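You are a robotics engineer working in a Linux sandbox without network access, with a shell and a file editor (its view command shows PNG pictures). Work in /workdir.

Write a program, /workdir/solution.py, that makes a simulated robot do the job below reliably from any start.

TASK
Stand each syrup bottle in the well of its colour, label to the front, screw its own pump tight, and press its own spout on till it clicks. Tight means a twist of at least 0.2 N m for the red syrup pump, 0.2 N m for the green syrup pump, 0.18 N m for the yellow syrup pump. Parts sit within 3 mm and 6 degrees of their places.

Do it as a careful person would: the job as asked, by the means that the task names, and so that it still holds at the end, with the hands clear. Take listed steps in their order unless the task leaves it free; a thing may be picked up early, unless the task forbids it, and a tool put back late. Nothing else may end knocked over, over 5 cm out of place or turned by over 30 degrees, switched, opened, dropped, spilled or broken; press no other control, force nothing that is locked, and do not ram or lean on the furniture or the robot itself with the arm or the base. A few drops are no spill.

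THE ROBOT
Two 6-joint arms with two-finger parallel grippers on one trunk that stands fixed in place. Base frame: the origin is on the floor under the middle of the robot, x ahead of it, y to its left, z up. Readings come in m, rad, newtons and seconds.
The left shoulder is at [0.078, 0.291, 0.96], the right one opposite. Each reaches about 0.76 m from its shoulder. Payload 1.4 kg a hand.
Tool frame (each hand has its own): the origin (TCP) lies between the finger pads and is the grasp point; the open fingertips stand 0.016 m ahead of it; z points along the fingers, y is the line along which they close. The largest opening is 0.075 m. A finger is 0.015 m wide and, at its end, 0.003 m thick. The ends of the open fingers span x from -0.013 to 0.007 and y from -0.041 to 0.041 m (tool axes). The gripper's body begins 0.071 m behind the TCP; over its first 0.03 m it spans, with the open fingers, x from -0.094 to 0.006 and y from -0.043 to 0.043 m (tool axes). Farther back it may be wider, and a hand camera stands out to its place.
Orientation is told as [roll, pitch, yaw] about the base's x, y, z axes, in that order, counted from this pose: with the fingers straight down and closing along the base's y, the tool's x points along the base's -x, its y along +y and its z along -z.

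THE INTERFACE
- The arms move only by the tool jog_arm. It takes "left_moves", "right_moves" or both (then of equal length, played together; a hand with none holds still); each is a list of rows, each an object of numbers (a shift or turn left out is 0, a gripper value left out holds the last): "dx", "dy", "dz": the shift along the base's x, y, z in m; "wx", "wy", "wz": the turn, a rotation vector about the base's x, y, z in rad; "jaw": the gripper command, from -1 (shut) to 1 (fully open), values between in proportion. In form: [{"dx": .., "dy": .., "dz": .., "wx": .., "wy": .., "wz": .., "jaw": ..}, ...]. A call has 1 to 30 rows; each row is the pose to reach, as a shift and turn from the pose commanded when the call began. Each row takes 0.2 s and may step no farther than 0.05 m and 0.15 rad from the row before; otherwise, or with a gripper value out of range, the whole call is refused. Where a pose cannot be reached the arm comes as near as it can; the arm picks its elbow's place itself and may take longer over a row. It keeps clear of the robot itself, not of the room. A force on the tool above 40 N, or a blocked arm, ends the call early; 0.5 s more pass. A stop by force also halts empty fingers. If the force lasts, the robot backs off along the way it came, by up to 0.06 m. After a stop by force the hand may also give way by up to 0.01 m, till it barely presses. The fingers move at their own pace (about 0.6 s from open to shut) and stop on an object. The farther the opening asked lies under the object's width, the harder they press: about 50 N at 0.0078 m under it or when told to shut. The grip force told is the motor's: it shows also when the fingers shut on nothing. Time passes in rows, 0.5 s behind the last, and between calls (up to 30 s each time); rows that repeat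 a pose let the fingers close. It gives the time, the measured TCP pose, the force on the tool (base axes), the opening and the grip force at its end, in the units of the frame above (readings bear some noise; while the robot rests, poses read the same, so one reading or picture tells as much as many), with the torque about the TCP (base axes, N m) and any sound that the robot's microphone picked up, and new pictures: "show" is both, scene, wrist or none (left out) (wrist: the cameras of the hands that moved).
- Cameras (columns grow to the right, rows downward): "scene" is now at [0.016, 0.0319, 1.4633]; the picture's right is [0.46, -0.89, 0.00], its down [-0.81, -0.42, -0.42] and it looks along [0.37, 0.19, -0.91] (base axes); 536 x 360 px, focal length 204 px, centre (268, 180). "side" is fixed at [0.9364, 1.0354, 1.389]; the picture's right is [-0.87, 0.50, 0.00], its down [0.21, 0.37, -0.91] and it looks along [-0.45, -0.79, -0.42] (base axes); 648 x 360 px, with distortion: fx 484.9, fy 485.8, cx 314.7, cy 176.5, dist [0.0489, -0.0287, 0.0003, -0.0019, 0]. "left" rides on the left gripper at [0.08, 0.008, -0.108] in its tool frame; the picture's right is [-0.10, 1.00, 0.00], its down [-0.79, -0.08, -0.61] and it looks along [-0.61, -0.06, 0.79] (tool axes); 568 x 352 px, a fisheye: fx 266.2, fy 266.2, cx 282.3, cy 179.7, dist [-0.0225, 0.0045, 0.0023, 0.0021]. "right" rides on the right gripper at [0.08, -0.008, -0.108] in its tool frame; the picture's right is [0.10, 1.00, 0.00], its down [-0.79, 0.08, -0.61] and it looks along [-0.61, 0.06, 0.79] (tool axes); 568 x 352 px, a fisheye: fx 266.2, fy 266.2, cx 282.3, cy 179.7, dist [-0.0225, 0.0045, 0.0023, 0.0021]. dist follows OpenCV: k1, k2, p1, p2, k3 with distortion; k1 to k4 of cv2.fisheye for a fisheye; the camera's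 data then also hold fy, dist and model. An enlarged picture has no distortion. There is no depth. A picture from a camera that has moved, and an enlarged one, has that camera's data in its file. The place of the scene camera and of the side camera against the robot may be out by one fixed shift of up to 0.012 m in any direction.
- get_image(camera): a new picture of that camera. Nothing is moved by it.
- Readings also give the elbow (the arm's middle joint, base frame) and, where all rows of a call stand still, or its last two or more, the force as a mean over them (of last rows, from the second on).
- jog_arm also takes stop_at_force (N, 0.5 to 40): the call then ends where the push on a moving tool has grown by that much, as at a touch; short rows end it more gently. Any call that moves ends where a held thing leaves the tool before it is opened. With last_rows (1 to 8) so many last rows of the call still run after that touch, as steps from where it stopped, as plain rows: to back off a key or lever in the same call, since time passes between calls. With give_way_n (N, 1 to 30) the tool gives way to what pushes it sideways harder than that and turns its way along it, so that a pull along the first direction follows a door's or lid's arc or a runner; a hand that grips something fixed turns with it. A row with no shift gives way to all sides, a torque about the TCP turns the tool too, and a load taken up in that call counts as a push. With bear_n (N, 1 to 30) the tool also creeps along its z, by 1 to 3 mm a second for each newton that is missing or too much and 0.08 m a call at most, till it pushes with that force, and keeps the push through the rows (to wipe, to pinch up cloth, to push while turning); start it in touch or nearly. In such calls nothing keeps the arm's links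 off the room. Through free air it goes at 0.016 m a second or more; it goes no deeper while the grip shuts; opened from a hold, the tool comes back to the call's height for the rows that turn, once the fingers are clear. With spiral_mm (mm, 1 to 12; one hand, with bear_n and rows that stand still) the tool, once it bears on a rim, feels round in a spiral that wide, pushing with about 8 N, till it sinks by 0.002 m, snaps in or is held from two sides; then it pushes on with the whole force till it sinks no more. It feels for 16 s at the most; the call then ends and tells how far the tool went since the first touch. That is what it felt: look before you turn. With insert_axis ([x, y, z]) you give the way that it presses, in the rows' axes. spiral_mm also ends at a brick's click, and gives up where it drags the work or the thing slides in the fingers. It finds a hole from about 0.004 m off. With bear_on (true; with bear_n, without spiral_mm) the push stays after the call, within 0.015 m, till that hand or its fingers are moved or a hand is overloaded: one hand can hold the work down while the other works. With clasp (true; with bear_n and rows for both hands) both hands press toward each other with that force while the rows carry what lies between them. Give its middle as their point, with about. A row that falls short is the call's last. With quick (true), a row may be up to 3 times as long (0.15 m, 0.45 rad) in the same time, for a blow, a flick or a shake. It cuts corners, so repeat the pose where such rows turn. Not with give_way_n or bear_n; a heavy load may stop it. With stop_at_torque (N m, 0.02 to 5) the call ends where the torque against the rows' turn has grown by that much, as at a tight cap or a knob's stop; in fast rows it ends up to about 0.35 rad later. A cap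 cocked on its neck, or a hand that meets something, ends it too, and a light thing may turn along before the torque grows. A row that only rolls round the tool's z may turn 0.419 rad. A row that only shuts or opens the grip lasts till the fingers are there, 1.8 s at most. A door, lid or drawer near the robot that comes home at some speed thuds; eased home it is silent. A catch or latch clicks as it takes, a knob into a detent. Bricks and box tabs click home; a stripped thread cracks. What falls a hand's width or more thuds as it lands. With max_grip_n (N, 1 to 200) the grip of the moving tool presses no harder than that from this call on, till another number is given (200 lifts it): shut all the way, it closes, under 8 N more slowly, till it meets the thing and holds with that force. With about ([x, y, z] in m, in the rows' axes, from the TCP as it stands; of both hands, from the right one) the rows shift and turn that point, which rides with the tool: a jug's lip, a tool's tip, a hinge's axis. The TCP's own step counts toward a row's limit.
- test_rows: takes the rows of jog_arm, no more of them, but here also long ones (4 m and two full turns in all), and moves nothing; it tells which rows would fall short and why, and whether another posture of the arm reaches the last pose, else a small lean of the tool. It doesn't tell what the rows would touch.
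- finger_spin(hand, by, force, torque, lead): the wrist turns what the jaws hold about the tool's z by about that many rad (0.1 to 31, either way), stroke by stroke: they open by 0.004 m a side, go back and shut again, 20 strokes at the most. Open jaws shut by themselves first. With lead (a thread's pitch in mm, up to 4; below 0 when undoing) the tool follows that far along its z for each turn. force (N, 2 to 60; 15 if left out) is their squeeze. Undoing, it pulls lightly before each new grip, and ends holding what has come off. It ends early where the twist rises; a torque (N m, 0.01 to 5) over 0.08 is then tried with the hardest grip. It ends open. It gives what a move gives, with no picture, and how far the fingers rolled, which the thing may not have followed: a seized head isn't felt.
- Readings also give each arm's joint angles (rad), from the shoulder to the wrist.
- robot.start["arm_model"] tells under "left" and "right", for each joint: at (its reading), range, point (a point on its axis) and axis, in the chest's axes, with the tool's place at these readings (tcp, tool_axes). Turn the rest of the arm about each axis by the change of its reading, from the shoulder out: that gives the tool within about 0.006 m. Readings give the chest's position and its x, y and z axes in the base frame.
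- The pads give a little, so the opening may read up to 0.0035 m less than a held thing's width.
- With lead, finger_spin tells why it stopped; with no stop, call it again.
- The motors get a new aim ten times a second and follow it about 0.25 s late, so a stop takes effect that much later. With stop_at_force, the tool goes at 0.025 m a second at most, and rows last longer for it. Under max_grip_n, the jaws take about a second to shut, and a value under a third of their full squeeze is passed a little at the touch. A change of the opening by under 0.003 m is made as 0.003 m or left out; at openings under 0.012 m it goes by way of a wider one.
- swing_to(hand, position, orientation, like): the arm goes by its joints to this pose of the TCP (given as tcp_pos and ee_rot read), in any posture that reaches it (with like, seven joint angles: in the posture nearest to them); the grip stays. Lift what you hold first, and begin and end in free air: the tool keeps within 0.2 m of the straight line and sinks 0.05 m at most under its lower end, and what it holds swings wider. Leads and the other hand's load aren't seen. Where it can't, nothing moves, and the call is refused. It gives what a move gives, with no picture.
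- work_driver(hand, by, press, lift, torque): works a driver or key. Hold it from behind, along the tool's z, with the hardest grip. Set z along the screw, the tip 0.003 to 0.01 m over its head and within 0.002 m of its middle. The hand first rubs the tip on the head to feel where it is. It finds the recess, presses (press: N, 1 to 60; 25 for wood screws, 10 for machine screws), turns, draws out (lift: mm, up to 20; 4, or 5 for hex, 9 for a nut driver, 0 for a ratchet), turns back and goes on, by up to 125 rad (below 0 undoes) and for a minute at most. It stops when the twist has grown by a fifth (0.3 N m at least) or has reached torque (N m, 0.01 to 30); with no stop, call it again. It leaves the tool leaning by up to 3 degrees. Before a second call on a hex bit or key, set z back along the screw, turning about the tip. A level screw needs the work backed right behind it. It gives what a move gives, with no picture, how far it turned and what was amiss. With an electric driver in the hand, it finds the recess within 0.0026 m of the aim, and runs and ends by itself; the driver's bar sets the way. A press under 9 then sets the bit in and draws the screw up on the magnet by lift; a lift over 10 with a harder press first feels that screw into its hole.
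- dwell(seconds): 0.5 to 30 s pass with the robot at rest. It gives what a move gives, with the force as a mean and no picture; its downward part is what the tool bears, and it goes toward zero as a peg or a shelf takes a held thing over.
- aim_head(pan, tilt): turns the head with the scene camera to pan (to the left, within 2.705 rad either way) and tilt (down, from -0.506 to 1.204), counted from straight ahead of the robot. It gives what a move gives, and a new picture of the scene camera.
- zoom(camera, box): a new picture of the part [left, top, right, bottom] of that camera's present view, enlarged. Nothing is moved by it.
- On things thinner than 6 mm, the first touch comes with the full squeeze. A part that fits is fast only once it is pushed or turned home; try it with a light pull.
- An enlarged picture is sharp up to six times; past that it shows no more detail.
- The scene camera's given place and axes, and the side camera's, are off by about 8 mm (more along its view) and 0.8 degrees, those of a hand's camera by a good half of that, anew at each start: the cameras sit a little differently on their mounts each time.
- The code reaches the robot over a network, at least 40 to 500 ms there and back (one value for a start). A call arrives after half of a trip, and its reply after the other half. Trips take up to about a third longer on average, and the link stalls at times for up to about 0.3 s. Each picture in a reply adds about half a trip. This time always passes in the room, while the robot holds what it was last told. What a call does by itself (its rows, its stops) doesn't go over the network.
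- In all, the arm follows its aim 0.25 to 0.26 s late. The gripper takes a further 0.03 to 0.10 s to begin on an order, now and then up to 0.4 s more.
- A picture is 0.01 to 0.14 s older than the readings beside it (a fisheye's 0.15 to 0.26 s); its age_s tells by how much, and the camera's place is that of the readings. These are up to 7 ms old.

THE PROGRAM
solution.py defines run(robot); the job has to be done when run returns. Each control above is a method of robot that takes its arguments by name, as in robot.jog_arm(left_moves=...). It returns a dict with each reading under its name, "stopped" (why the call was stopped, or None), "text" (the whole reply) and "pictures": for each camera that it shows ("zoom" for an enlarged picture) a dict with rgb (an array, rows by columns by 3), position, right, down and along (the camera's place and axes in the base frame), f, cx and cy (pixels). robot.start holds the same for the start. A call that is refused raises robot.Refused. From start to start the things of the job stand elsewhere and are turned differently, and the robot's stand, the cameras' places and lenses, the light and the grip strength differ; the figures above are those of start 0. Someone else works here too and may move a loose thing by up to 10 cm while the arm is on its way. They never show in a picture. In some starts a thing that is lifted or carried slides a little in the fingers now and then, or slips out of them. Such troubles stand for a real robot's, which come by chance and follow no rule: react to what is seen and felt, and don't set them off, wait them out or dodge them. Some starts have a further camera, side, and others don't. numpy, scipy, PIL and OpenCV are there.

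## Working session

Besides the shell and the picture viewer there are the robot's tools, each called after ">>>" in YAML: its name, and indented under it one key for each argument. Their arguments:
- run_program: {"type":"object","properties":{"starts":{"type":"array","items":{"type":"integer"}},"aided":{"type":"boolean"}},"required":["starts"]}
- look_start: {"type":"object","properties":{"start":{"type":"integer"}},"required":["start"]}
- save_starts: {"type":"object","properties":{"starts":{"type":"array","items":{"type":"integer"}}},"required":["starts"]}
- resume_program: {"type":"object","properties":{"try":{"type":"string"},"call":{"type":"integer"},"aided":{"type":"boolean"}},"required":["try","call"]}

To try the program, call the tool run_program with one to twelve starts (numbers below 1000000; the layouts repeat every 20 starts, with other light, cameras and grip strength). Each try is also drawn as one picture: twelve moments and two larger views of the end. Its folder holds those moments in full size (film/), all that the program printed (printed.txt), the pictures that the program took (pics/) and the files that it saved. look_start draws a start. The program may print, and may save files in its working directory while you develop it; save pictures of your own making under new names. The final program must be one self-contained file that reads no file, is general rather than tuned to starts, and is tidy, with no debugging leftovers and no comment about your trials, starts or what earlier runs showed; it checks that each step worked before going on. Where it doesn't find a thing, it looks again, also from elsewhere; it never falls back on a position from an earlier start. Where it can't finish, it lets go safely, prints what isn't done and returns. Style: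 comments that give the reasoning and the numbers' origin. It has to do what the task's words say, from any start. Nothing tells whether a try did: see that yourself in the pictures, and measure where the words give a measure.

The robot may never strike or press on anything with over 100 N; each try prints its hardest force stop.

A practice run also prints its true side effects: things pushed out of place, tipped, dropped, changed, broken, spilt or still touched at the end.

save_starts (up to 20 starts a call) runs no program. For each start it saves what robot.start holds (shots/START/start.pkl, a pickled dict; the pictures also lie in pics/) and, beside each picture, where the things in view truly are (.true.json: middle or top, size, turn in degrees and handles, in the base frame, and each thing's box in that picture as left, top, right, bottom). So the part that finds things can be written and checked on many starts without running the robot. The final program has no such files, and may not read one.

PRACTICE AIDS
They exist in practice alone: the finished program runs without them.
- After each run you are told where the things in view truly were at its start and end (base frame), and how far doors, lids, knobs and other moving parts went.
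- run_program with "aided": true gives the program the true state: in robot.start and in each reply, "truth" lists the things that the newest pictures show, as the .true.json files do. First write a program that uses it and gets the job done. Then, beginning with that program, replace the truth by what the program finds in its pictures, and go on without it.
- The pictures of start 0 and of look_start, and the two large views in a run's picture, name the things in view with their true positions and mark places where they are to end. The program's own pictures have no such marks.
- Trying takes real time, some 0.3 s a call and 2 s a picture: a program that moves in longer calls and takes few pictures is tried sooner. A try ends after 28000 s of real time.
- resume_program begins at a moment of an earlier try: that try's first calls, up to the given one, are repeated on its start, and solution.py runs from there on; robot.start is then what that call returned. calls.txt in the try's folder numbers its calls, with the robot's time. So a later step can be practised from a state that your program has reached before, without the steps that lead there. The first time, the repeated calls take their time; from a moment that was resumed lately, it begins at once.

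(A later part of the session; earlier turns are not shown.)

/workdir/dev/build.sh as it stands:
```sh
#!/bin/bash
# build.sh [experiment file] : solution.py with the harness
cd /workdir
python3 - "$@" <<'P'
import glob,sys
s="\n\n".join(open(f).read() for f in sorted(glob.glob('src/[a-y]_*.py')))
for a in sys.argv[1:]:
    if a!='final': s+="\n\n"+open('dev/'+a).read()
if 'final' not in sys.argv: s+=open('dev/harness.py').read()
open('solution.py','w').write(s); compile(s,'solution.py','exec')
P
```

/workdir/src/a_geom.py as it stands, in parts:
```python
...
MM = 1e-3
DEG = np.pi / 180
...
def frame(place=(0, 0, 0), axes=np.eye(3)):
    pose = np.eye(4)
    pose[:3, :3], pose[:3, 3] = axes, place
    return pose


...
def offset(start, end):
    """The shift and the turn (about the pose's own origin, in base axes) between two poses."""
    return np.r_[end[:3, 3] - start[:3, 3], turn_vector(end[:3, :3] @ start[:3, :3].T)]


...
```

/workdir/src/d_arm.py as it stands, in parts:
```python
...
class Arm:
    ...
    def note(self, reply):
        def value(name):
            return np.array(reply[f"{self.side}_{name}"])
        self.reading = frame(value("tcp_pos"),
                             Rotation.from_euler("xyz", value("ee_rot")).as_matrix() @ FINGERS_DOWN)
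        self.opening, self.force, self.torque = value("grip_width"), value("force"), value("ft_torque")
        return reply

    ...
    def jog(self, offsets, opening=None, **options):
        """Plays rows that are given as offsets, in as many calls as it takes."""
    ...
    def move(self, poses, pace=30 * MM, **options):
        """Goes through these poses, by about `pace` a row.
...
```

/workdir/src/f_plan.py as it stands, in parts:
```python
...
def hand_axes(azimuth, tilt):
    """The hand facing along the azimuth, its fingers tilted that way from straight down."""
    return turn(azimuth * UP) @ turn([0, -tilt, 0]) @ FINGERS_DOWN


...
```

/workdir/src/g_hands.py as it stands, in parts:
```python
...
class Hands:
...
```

```bash
cd /workdir; cat > dev/x2.py <<'E'
def experiment(robot):
    H=Hands(robot); arm=H.arms[0]
    P=frame([0.46,0.15,0.95],hand_axes(-20*DEG,25*DEG))
    global log
    out=log; log=lambda *a:None
    arm.move([P]); cmd=np.zeros(6); t0=robot.t
    def rd(): return '%.1f'%(robot.t-t0)+str((offset(P,arm.reading)-cmd)[:3]*1e3).replace(' ',',')
    def watch(tag):
        s=tag+' '+rd()
        for k in range(4): arm.note(robot.dwell(seconds=0.5)); s+=' '+'%.1f'%(robot.t-t0)+str(np.round((offset(P,arm.reading)-cmd)[:3]*1e3,1))
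        out(s,np.round((offset(P,arm.reading)-cmd)[3:]/DEG,1))
    watch('arrive')
    for d,n in [((2,0,0),1),((2,0,0),1),((-2,0,0),1),((-2,0,0),1),((0,2,0),1),((0,-2,0),1),((0,0,-3),1),((0,0,-3),1),((0,0,-10),1),((0,0,-10),5),((0,0,-30),3),((0,0,-30),15),((0,0,30),3),((20,0,0),2),((-20,0,0),10),((0,20,0),2),((0,-20,0),10),((1,0,0),1),((1,0,0),1),((0,1,0),1),((0,1,0),1),((0,0,0),3),((0,0,0),3)]:
        d=np.r_[d,0,0,0]*MM; t0=robot.t; arm.jog([d*(k+1)/n for k in range(n)]); cmd+=d; watch(f'{d[:3]*1e3} n{n}')
E
dev/build.sh x2.py
```

```text
(no output)
```

>>> run_program:
  starts: [0]
  aided: true

```text
start 0: the program ran to its end; ended at 136 s after 120 calls; force stops 0; side effects: none; picture: runs/013_start0/film.png
truly, at the start (base frame, m): syrup stand middle [0.437, 0.131, 0.749], turned -140.0 degrees; red syrup bottle middle [0.436, 0.424, 0.794], turned -83.0 degrees; green syrup bottle middle [0.531, 0.356, 0.794], turned -83.0 degrees; yellow syrup bottle middle [0.363, 0.334, 0.794], turned -83.0 degrees; red syrup pump middle [0.532, -0.193, 0.807], turned -90.0 degrees; red pump spout middle [0.36, -0.108, 0.745], turned -90.0 degrees; green syrup pump middle [0.362, -0.192, 0.807], turned -90.0 degrees; green pump spout middle [0.473, -0.108, 0.745], turned 173.0 degrees; yellow syrup pump middle [0.447, -0.192, 0.807], turned -90.0 degrees; yellow pump spout middle [0.53, -0.109, 0.745], turned -90.0 degrees; syrup bottle tray middle [0.442, 0.384, 0.735], turned -83.0 degrees; syrup pump tray middle [0.448, -0.15, 0.781], turned -90.0 degrees
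truly, at the end (base frame, m): syrup stand middle [0.437, 0.131, 0.749], turned -140.0 degrees; red syrup bottle middle [0.436, 0.424, 0.794], turned -83.0 degrees; green syrup bottle middle [0.531, 0.356, 0.794], turned -83.0 degrees; yellow syrup bottle middle [0.363, 0.334, 0.794], turned -83.0 degrees; red syrup pump middle [0.532, -0.193, 0.807], turned -90.0 degrees; red pump spout middle [0.36, -0.108, 0.745], turned -90.0 degrees; green syrup pump middle [0.362, -0.192, 0.807], turned -90.0 degrees; green pump spout middle [0.473, -0.108, 0.745], turned 173.0 degrees; yellow syrup pump middle [0.447, -0.192, 0.807], turned -90.0 degrees; yellow pump spout middle [0.53, -0.109, 0.745], turned -90.0 degrees; syrup bottle tray middle [0.442, 0.384, 0.735], turned -83.0 degrees; syrup bar leaflet middle [0.774, 0.134, 0.863], turned -95.0 degrees; syrup pump tray middle [0.448, -0.15, 0.781], turned -90.0 degrees
```

```bash
cd /workdir; cut -c1-230 runs/013_start0/log.txt | tr -s ' ,'
```

```text
arrive 0.0[-7.5,1.8,0.8] 1.1[-2.8 0.9 0.7] 2.2[-2.7 0.9 0.8] 3.3[-2.6 0.9 0.8] 4.4[-2.6 0.9 0.9] [0.5 0.6 0.8]
[2. 0. 0.] n1 0.8[-2.5,1.,0.9] 1.9[-2.3 1. 1. ] 3.0[-2.2 1. 1. ] 4.1[-2.1 1. 1.1] 5.2[-2. 1. 1.1] [0.5 0.4 0.7]
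[2. 0. 0.] n1 0.8[-2.5,1.1,-0.2] 2.0[-2.4 1.4 -0.1] 3.0[-2.3 1.4 -0.1] 4.2[-2.3 1.5 0. ] 5.2[-2.2 1.5 0. ] [0.5 0.4 0.7]
[-2. 0. 0.] n1 0.9[-1.7,1.4,-1.1] 2.0[-1.9 1.3 -1.3] 3.0[-1.9 1.3 -1.3] 4.2[-2. 1.4 -1.3] 5.3[-2. 1.4 -1.4] [0.6 0.6 0.7]
[-2. 0. 0.] n1 0.8[-1.3,1.6,-1.6] 1.9[-1.3 1.6 -1.6] 3.0[-1.4 1.6 -1.6] 4.1[-1.4 1.6 -1.6] 5.2[-1.4 1.6 -1.6] [0.6 0.7 0.6]
[0. 2. 0.] n1 0.8[-2.4,1.1,-1.9] 1.9[-2.5 0.9 -2. ] 3.0[-2.5 0.9 -2. ] 4.1[-2.6 1. -2. ] 5.2[-2.6 1. -2. ] [0.6 0.7 0.7]
[ 0. -2. 0.] n1 0.8[-3.1,1.4,-1.8] 1.9[-2.4 1.6 -1.9] 3.0[-2.5 1.6 -1.9] 4.1[-2.5 1.6 -1.9] 5.2[-2.6 1.6 -1.8] [0.6 0.5 0.6]
[ 0. 0. -3.] n1 0.8[-2.2,1.2,-0.5] 1.9[-1.7 1. -0.6] 3.0[-1.8 1. -0.6] 4.1[-1.8 1. -0.7] 5.2[-1.8 1. -0.7] [0.4 0.3 0.5]
[ 0. 0. -3.] n1 0.8[-3.,1.2,-0.6] 1.9[-2.6 1. -0.5] 3.0[-2.6 1. -0.6] 4.1[-2.7 1. -0.6] 5.2[-2.7 1. -0.7] [0.4 0.4 0.4]
[ 0. 0. -10.] n1 0.8[-3.6,1.9,1.4] 1.9[-2.5 1.6 1.5] 3.0[-2.6 1.6 1.4] 4.1[-2.6 1.6 1.3] 5.2[-2.7 1.6 1.2] [0.3 0.2 0.5]
[ 0. 0. -10.] n5 1.6[-2.9,0.5,1.7] 2.7[-2.7 0.4 1.7] 3.8[-2.8 0.4 1.6] 4.9[-2.8 0.4 1.5] 6.0[-2.9 0.4 1.4] [0.3 0.2 0.3]
[ 0. 0. -30.] n3 1.2[-3.8,1.3,1.5] 2.3[-2.6 0.8 1.6] 3.4[-2.6 0.8 1.4] 4.5[-2.7 0.8 1.3] 5.6[-2.7 0.8 1.2] [0.3 0.1 0.4]
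[ 0. 0. -30.] n15 3.6[-1.4,1.1,1.4] 4.7[-1.1 1. 1.4] 5.9[-1.2 1. 1.3] 7.0[-1.3 1. 1.2] 8.1[-1.3 1.1 1.1] [0.3 0.1 0.5]
[ 0. 0. 30.] n3 1.2[,2.3,0.3,-2.6] 2.3[ 0.7 0.7 -2.5] 3.4[ 0.8 0.7 -2.4] 4.5[ 0.8 0.7 -2.3] 5.6[ 0.8 0.7 -2.2] [ 0.1 -0.4 0.6]
[20. 0. 0.] n2 1.0[1.2,0.7,0.6] 2.1[0.8 0.8 0.9] 3.3[0.9 0.7 0.9] 4.4[1. 0.7 0.9] 5.5[1.1 0.7 1. ] [-0. -0.8 0.8]
[-20. 0. 0.] n10 2.6[-1.2,1.9,-2.1] 3.7[-1.1 1.8 -2.1] 4.8[-1.2 1.8 -2.1] 5.9[-1.2 1.8 -2. ] 7.0[-1.2 1.8 -2. ] [ 0.4 0.5 -0.2]
[ 0. 20. 0.] n2 1.0[-2.3,2.2,-1.2] 2.1[-2.3 2.1 -1.2] 3.2[-2.4 2.1 -1.2] 4.3[-2.4 2.2 -1.2] 5.4[-2.4 2.2 -1.2] [0.5 0.6 0.7]
[ 0. -20. 0.] n10 2.6[-1.4,0.1,0.,] 3.7[-1.3 0.1 0.1] 4.8[-1.2 0. 0.1] 6.0[-1.1 -0.1 0.1] 7.1[-1.1 -0.1 0.2] [-0.1 0.1 -0.6]
[1. 0. 0.] n1 0.8[-2.,-0.1,0.2] 1.9[-2. -0.2 0.2] 3.0[-1.9 -0.2 0.2] 4.1[-1.9 -0.2 0.2] 5.2[-1.8 -0.4 0.4] [-0.1 0.1 -0.6]
[1. 0. 0.] n1 0.8[-2.4,-0.6,-0.4] 2.0[-2. -0.7 -0.1] 3.1[-1.9 -0.8 -0.1] 4.2[-1.6 -0.8 0.2] 5.2[-1.6 -0.8 0.2] [-0.1 0.1 -0.4]
[0. 1. 0.] n1 0.9[-1.3,-0.4,0.2] 2.0[-1.3 -0.4 0.3] 3.0[-1.3 -0.4 0.3] 4.2[-1.2 -0.4 0.3] 5.2[-1.2 -0.4 0.3] [-0.1 -0.1 -0.3]
[0. 1. 0.] n1 0.9[-0.9,-0.8,0.1] 2.0[-0.9 -0.7 0. ] 3.1[-0.9 -0.7 0. ] 4.2[-0.9 -0.6 -0.1] 5.3[-0.9 -0.6 -0.1] [-0.1 0.1 -0.3]
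[0. 0. 0.] n3 1.2[-0.9,-0.6,-0.2] 2.3[-0.9 -0.5 -0.2] 3.4[-0.9 -0.5 -0.2] 4.5[-0.9 -0.5 -0.3] 5.6[-0.9 -0.5 -0.3] [-0.1 0.1 -0.2]
[0. 0. 0.] n3 1.2[-0.9,-0.5,-0.3] 2.3[-0.9 -0.4 -0.4] 3.4[-0.9 -0.4 -0.4] 4.5[-0.9 -0.4 -0.4] 5.6[-0.9 -0.4 -0.4] [-0.1 0.1 -0.2]
```

```bash
cd /workdir && ls -la . src dev runs | head -100 && wc -l src/*.py dev/*.py
```

```text
.:
total 88
drwxr-xr-x  9 agent agent  4096 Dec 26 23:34 .
drwxr-xr-x 22 root  root   4096 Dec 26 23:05 ..
drwxr-xr-x  2 agent agent  4096 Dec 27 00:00 dev
drwxr-xr-x  2 agent agent  4096 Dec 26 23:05 pics
drwxr-xr-x 22 agent agent  4096 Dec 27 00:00 runs
drwxr-xr-x 22 agent agent  4096 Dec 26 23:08 shots
-rw-r--r--  1 agent agent 49242 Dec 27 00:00 solution.py
drwxr-xr-x  2 agent agent  4096 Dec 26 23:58 src
drwxr-xr-x  3 agent agent  4096 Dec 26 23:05 start0
drwxr-xr-x  2 agent agent  4096 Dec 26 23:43 tmp

dev:
total 164
drwxr-xr-x 2 agent agent 4096 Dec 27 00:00 .
drwxr-xr-x 9 agent agent 4096 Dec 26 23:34 ..
-rw-r--r-- 1 agent agent 2197 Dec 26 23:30 base.py
-rwxr-xr-x 1 agent agent  399 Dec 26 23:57 build.sh
-rw-r--r-- 1 agent agent 1370 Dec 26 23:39 d1.py
-rw-r--r-- 1 agent agent  734 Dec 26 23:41 d2.py
-rw-r--r-- 1 agent agent  681 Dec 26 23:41 d3.py
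-rw-r--r-- 1 agent agent 1115 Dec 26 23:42 d4.py
-rw-r--r-- 1 agent agent  732 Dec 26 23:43 d5.py
-rw-r--r-- 1 agent agent 2651 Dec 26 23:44 d6.py
-rw-r--r-- 1 agent agent 1977 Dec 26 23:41 dims.py
-rw-r--r-- 1 agent agent 1610 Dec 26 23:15 e1.py
-rw-r--r-- 1 agent agent 2142 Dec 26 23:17 e2.py
-rw-r--r-- 1 agent agent 1365 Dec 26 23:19 e3.py
-rw-r--r-- 1 agent agent  650 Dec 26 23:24 e4.py
-rw-r--r-- 1 agent agent 1837 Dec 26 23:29 e5.py
-rw-r--r-- 1 agent agent  850 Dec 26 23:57 fv.py
-rw-r--r-- 1 agent agent 3466 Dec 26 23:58 harness.py
-rw-r--r-- 1 agent agent 1589 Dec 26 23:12 kin.py
-rw-r--r-- 1 agent agent 1727 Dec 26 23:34 lib.py
-rw-r--r-- 1 agent agent  331 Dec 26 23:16 look.py
-rw-r--r-- 1 agent agent  655 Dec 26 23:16 mont.py
-rw-r--r-- 1 agent agent 1158 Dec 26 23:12 reach.py
-rw-r--r-- 1 agent agent  830 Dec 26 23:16 rect.py
-rw-r--r-- 1 agent agent  767 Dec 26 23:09 summ.py
-rw-r--r-- 1 agent agent  687 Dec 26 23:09 summ2.py
-rw-r--r-- 1 agent agent 1540 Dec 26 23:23 t1.py
-rw-r--r-- 1 agent agent 2463 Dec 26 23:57 t10.py
-rw-r--r-- 1 agent agent  906 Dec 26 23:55 t11.py
-rw-r--r-- 1 agent agent 1601 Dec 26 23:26 t2.py
-rw-r--r-- 1 agent agent 2482 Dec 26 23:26 t3.py
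-rw-r--r-- 1 agent agent 1942 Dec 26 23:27 t4.py
-rw-r--r-- 1 agent agent  936 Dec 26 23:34 t5.py
-rw-r--r-- 1 agent agent  447 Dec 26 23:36 t6.py
-rw-r--r-- 1 agent agent  605 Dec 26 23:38 t7.py
-rw-r--r-- 1 agent agent 1734 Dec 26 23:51 t8.py
-rw-r--r-- 1 agent agent  552 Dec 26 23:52 t9.py
-rw-r--r-- 1 agent agent 3304 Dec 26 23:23 v0.py
-rw-r--r-- 1 agent agent  673 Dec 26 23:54 wl.py
-rw-r--r-- 1 agent agent 1721 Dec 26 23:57 x1.py
-rw-r--r-- 1 agent agent 1008 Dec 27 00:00 x2.py

runs:
total 88
drwxr-xr-x 22 agent agent 4096 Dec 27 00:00 .
drwxr-xr-x  9 agent agent 4096 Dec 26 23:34 ..
drwxr-xr-x  3 agent agent 4096 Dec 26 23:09 002_start1
drwxr-xr-x  4 agent agent 4096 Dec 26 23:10 003_start7
drwxr-xr-x  4 agent agent 4096 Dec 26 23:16 004_start7
drwxr-xr-x  4 agent agent 4096 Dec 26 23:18 005_start7
drwxr-xr-x  4 agent agent 4096 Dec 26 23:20 006_start7
drwxr-xr-x  4 agent agent 4096 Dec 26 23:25 007_start2
drwxr-xr-x  4 agent agent 4096 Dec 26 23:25 007_start5
drwxr-xr-x  4 agent agent 4096 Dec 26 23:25 007_start7
drwxr-xr-x  4 agent agent 4096 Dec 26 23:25 007_start8
drwxr-xr-x  4 agent agent 4096 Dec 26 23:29 008_start100
drwxr-xr-x  4 agent agent 4096 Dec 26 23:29 008_start1008
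drwxr-xr-x  4 agent agent 4096 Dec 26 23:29 008_start14
drwxr-xr-x  4 agent agent 4096 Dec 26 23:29 008_start22
drwxr-xr-x  4 agent agent 4096 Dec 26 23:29 008_start38
drwxr-xr-x  4 agent agent 4096 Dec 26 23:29 008_start51
drwxr-xr-x  4 agent agent 4096 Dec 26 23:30 009_start14
drwxr-xr-x  4 agent agent 4096 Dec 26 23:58 010_start0
drwxr-xr-x  4 agent agent 4096 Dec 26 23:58 011_start0
drwxr-xr-x  4 agent agent 4096 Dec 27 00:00 012_start0
drwxr-xr-x  4 agent agent 4096 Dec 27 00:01 013_start0

src:
total 64
drwxr-xr-x 2 agent agent  4096 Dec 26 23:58 .
drwxr-xr-x 9 agent agent  4096 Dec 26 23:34 ..
-rw-r--r-- 1 agent agent  2785 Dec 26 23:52 a_geom.py
-rw-r--r-- 1 agent agent  6617 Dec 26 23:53 b_shapes.py
-rw-r--r-- 1 agent agent 11486 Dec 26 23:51 c_vision.py
-rw-r--r-- 1 agent agent  6740 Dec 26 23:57 d_arm.py
-rw-r--r-- 1 agent agent  4517 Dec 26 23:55 e_things.py
-rw-r--r-- 1 agent agent  5357 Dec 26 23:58 f_plan.py
-rw-r--r-- 1 agent agent  7252 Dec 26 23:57 g_hands.py
  109 src/a_geom.py
  159 src/b_shapes.py
  223 src/c_vision.py
  135 src/d_arm.py
   87 src/e_things.py
  113 src/f_plan.py
  152 src/g_hands.py
   43 dev/base.py
   23 dev/d1.py
   14 dev/d2.py
   13 dev/d3.py
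   22 dev/d4.py
   14 dev/d5.py
   49 dev/d6.py
   46 dev/dims.py
   29 dev/e1.py
   46 dev/e2.py
   25 dev/e3.py
   12 dev/e4.py
   33 dev/e5.py
   15 dev/fv.py
   67 dev/harness.py
   36 dev/kin.py
   29 dev/lib.py
    6 dev/look.py
   13 dev/mont.py
   21 dev/reach.py
   11 dev/rect.py
   10 dev/summ.py
   10 dev/summ2.py
   28 dev/t1.py
   44 dev/t10.py
   13 dev/t11.py
   25 dev/t2.py
   35 dev/t3.py
   29 dev/t4.py
   18 dev/t5.py
   11 dev/t6.py
   11 dev/t7.py
   30 dev/t8.py
   12 dev/t9.py
   55 dev/v0.py
   17 dev/wl.py
   29 dev/x1.py
   14 dev/x2.py
 1936 total
```

```bash
cd /workdir && cat src/a_geom.py src/b_shapes.py
```

```text
import itertools
from collections import namedtuple

import cv2
import numpy as np
from scipy.spatial.transform import Rotation

MM = 1e-3
DEG = np.pi / 180
COLOURS = ("red", "green", "yellow")
UP = np.array([0.0, 0.0, 1.0])


# ---------------------------------------------------------------- poses (4 x 4 matrices)

def turn(vector):
    return Rotation.from_rotvec(vector).as_matrix()


def turn_vector(matrix):
    return Rotation.from_matrix(matrix[:3, :3]).as_rotvec()


def squared(axes):
    """The rotation that is nearest to these rounded axes."""
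    left, _, right = np.linalg.svd(axes)
    return left @ right


def frame(place=(0, 0, 0), axes=np.eye(3)):
    pose = np.eye(4)
    pose[:3, :3], pose[:3, 3] = axes, place
    return pose


def upright(place, yaw=0.0):
    return frame(place, turn(yaw * UP))


def inverse(pose):
    return frame(-pose[:3, :3].T @ pose[:3, 3], pose[:3, :3].T)


def carry(pose, points):
    return np.asarray(points) @ pose[:3, :3].T + pose[:3, 3]


def each(matrices, vectors):
    return (matrices @ vectors[..., None])[..., 0]


def raised(pose, height):
    return frame(height * UP) @ pose


def offset(start, end):
    """The shift and the turn (about the pose's own origin, in base axes) between two poses."""
    return np.r_[end[:3, 3] - start[:3, 3], turn_vector(end[:3, :3] @ start[:3, :3].T)]


def nudged(poses, by):
    poses = poses.copy()
    poses[..., :3, 3] += by[:3]
    poses[..., :3, :3] = turn(by[3:]) @ poses[..., :3, :3]
    return poses


def between(path, shift, angle):
    """Poses along a path, without its first, no farther apart than this shift and angle."""
    poses = []
    for start, end in zip(path, path[1:]):
        steps = max(1, int(np.ceil(max(np.divide(apart(start, end), (shift, angle))))))
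        poses += [nudged(start, offset(start, end) * (k + 1) / steps) for k in range(steps)]
    return poses


def unit(vector):
    return vector / np.linalg.norm(vector, axis=-1, keepdims=True)


def wrap(angle):
    return (angle + np.pi) % (2 * np.pi) - np.pi


def heading(angle):
    return np.array([np.cos(angle), np.sin(angle), 0.0])


def yaw_of(pose):
    """The turn about the vertical of a pose that is nearly upright."""
    return np.arctan2(pose[1, 0] - pose[0, 1], pose[0, 0] + pose[1, 1])


def swing(start, end):
    """The smallest rotation that takes one direction to another."""
    axis = np.cross(unit(start), unit(end))
    size = np.linalg.norm(axis)
    return turn(axis * np.arctan2(size, unit(start) @ unit(end)) / max(size, 1e-12))


def lean_of(pose):
    return np.arccos(np.clip(pose[2, 2], -1, 1))


def apart(a, b):
    """The distance and the angle between two poses."""
    return np.linalg.norm(a[:3, 3] - b[:3, 3]), np.linalg.norm(turn_vector(inverse(a) @ b))


# ---------------------------------------------------------------- the things' shapes
#
# A shape is a list of convex pieces, each a cloud of points with a paint. All sizes are in mm,
# measured in enlarged pictures. A thing's z is up and its x points from its front to its back.
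# A piece hides the outline of the pieces of its own and of lower layers. One with a `facing`
# is flat and shows from that side only. A "cover" only hides. Two paints are mere lines, which
# hide nothing: "edge" stands for any contrast at all, and "rim" for a thin bright line.

Piece = namedtuple("Piece", "points paint layer facing")
LINES = ("edge", "rim")

WELL_PITCH = 85 * MM
WELL_DEPTH = 33 * MM
STAND_HEIGHT = 37 * MM
BOTTLE_WIDTH = 48 * MM
BOTTLE_HEIGHT = 120 * MM
COLLAR_WIDTH = 34 * MM
TUBE_LENGTH = 95 * MM           # below the collar's lower edge, the pump's origin
PUMP_HEIGHT = 44 * MM           # above it
HEAD_WIDTH = 28 * MM
SPOUT_HEIGHT = 22 * MM


def piece(points, paint, layer=0, facing=None):
    return Piece(np.array(points, float) * MM, paint, layer, facing)


def ring(radius, z, square=0.0):
    """A circle, or with `square` a square of that half-width whose corners have that radius."""
    angles = (np.arange(48) + 0.5) * np.pi / 24
    around = np.c_[np.cos(angles), np.sin(angles)]
    return np.c_[around * radius + np.sign(around) * max(square - radius, 0), np.full(48, z)]


def drum(radius, low, high):
    return np.vstack([ring(radius, low), ring(radius, high)])


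def rod(start, end, radius):
    circle = ring(radius, 0) @ swing(UP, np.subtract(end, start)).T
    return np.vstack([circle + start, circle + end])


def box(xs, ys, zs):
    return np.array(list(itertools.product(xs, ys, zs)), float)


def placed(shape, pose, paint=None, rise=0):
    """A shape as a part of a larger one."""
    return [Piece(carry(pose, p.points), paint or p.paint, p.layer + rise,
                  None if p.facing is None else pose[:3, :3] @ p.facing) for p in shape]


def well(colour):
    """Where a bottle's foot belongs, seen from the middle of the stand's top."""
    return frame([0, (1 - COLOURS.index(colour)) * WELL_PITCH, -WELL_DEPTH])


def stand_shape():
    shape = [piece(box((-41, 41), (-124, 124), (-31, 0)), "wood"),
             piece(box((-41, 41), (-124, 124), (0,)), "edge", 1)]
    for colour in COLOURS:
        y = well(colour)[1, 3] / MM
        shape += [piece(box((-24.85, 24.85), (y - 24.85, y + 24.85), (0,)), "edge", 2),
                  piece(box((-39, -29), (y - 27, y + 27), (0,)), colour, 2),
                  piece(box((-41,), (y - 27, y + 27), (-26.2, -6)), colour, 2, (-1, 0, 0))]
    return shape


def bottle_shape(colour=None, whole=True):
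    """The bottle, or the part that shows above a well; without a colour, the glass alone."""
    low = 1 if whole else WELL_DEPTH / MM
    shape = [piece(np.vstack([ring(8, low, 24), ring(8, 88.3, 24), ring(13, 102)]), "glass"),
             piece(drum(13, 102, 120), "glass"),
             piece(ring(12, 120), "rim", 1)]
    if whole:
        shape.append(piece(ring(7.3, -0.3, 22.8), "rim", 1))
    if colour:
        shape.append(piece(box((-24.2,), (-17, 17), (37, 81.2)), colour, 2, (-1, 0, 0)))
    return shape


def pump_shape(colour, whole=True):
    """The pump, or the part that shows above the rack or a bottle."""
    shape = [piece(drum(17, 0, 18.2), colour, 1),
             piece(drum(10, 18.2, 24), colour, 1),
             piece(ring(17, 18.2), "edge", 2),
             piece(drum(6.5, 24, 34.5), "white", 2),
             piece(np.vstack([drum(4, 34.5, 42.5), ring(2.8, 44)]), "white", 2)]
    if whole:
        shape += [piece(drum(3, -95, -24), "white"),
                  piece(np.vstack([drum(7, -17, 0), ring(3, -24)]), "cover")]
    return shape


def spout_shape(colour):
    return [piece(drum(8.2, 0, 10.5), colour),
            piece(np.vstack([drum(14, 10.5, 19.5), ring(12, 22)]), colour),
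            piece(ring(12, 22), "edge", 1),
            piece(rod((-12, 0, 15.4), (-34.4, 0, 15.4), 3.6), colour),
            piece(rod((-34.4, 0, 15.4), (-39.4, 0, 8), 3.6), colour)]


def rack_shape():
    return [piece(box((-120, 120), (-22, 22), (-8, 0)), "white")]


def finger_shape(opening):
    """Both fingers in the tool's frame: the thin end, and the wedge behind it."""
    shape = []
    for side in (-1, 1):
        def cut(z, back, inner, outer):
            return box((back, 5), side * (opening / MM / 2 + np.array([inner, outer])), (z,))
        knee = cut(-11, -31, 1, 7.7)
        shape += [piece(np.vstack([cut(16, -6, 0.1, 2.8), cut(2, -18.5, 0.1, 4), knee]), "black"),
                  piece(np.vstack([knee, cut(-50, -63, 2.9, 23.8)]), "black")]
    return shape


def outline(shape, eye, step):
    """Points on the shape's edges as they show from `eye`, about `step` apart.

    Gives the points, their tangents and their paints. A convex piece's edge is the hull of its
    picture; that is taken through a lens aimed at the shape, so that no point lies behind it.
    """
    lens = swing(UP, unit(np.vstack([p.points for p in shape]) - eye).mean(0))

    def flat(points):
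        rays = (points - eye) @ lens
        return rays[:, :2] / np.maximum(rays[:, 2:], 1e-3)

    loops = []
    for p in shape:
        if p.facing is None or unit(eye - p.points.mean(0)) @ p.facing > 0.15:
            hull = cv2.convexHull(np.float32(flat(p.points) * 1e3), returnPoints=False)[:, 0]
            loop = p.points[np.r_[hull, hull[0]]]
            corners = flat(loop)
            outward = unit(np.diff(corners, axis=0) @ [[0, -1], [1, 0]] + 1e-12)
            loops.append((p, loop, outward, (outward * corners[1:]).sum(1)))
    points, tangents, paints = [np.zeros((0, 3))], [np.zeros((0, 3))], []
    for p, loop, _, _ in loops:
        if p.paint == "cover":
            continue
        run = np.r_[0, np.cumsum(np.linalg.norm(np.diff(loop, axis=0), axis=1))]
        stops = np.arange(step / 2, run[-1], step)
        side = np.searchsorted(run, stops) - 1
        along = unit(loop[side + 1] - loop[side])
        spots = loop[side] + along * (stops - run[side])[:, None]
        seen = np.ones(len(spots), bool)
        margin = 0.5 * MM / np.linalg.norm(spots.mean(0) - eye)
        for other, _, outward, reach in loops:
            if other is not p and other.layer >= p.layer and other.paint not in LINES:
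                seen &= (flat(spots) @ outward.T - reach).max(1) > margin
        points.append(spots[seen])
        tangents.append(along[seen])
        paints += [p.paint] * seen.sum()
    return np.vstack(points), np.vstack(tangents), np.array(paints)
```

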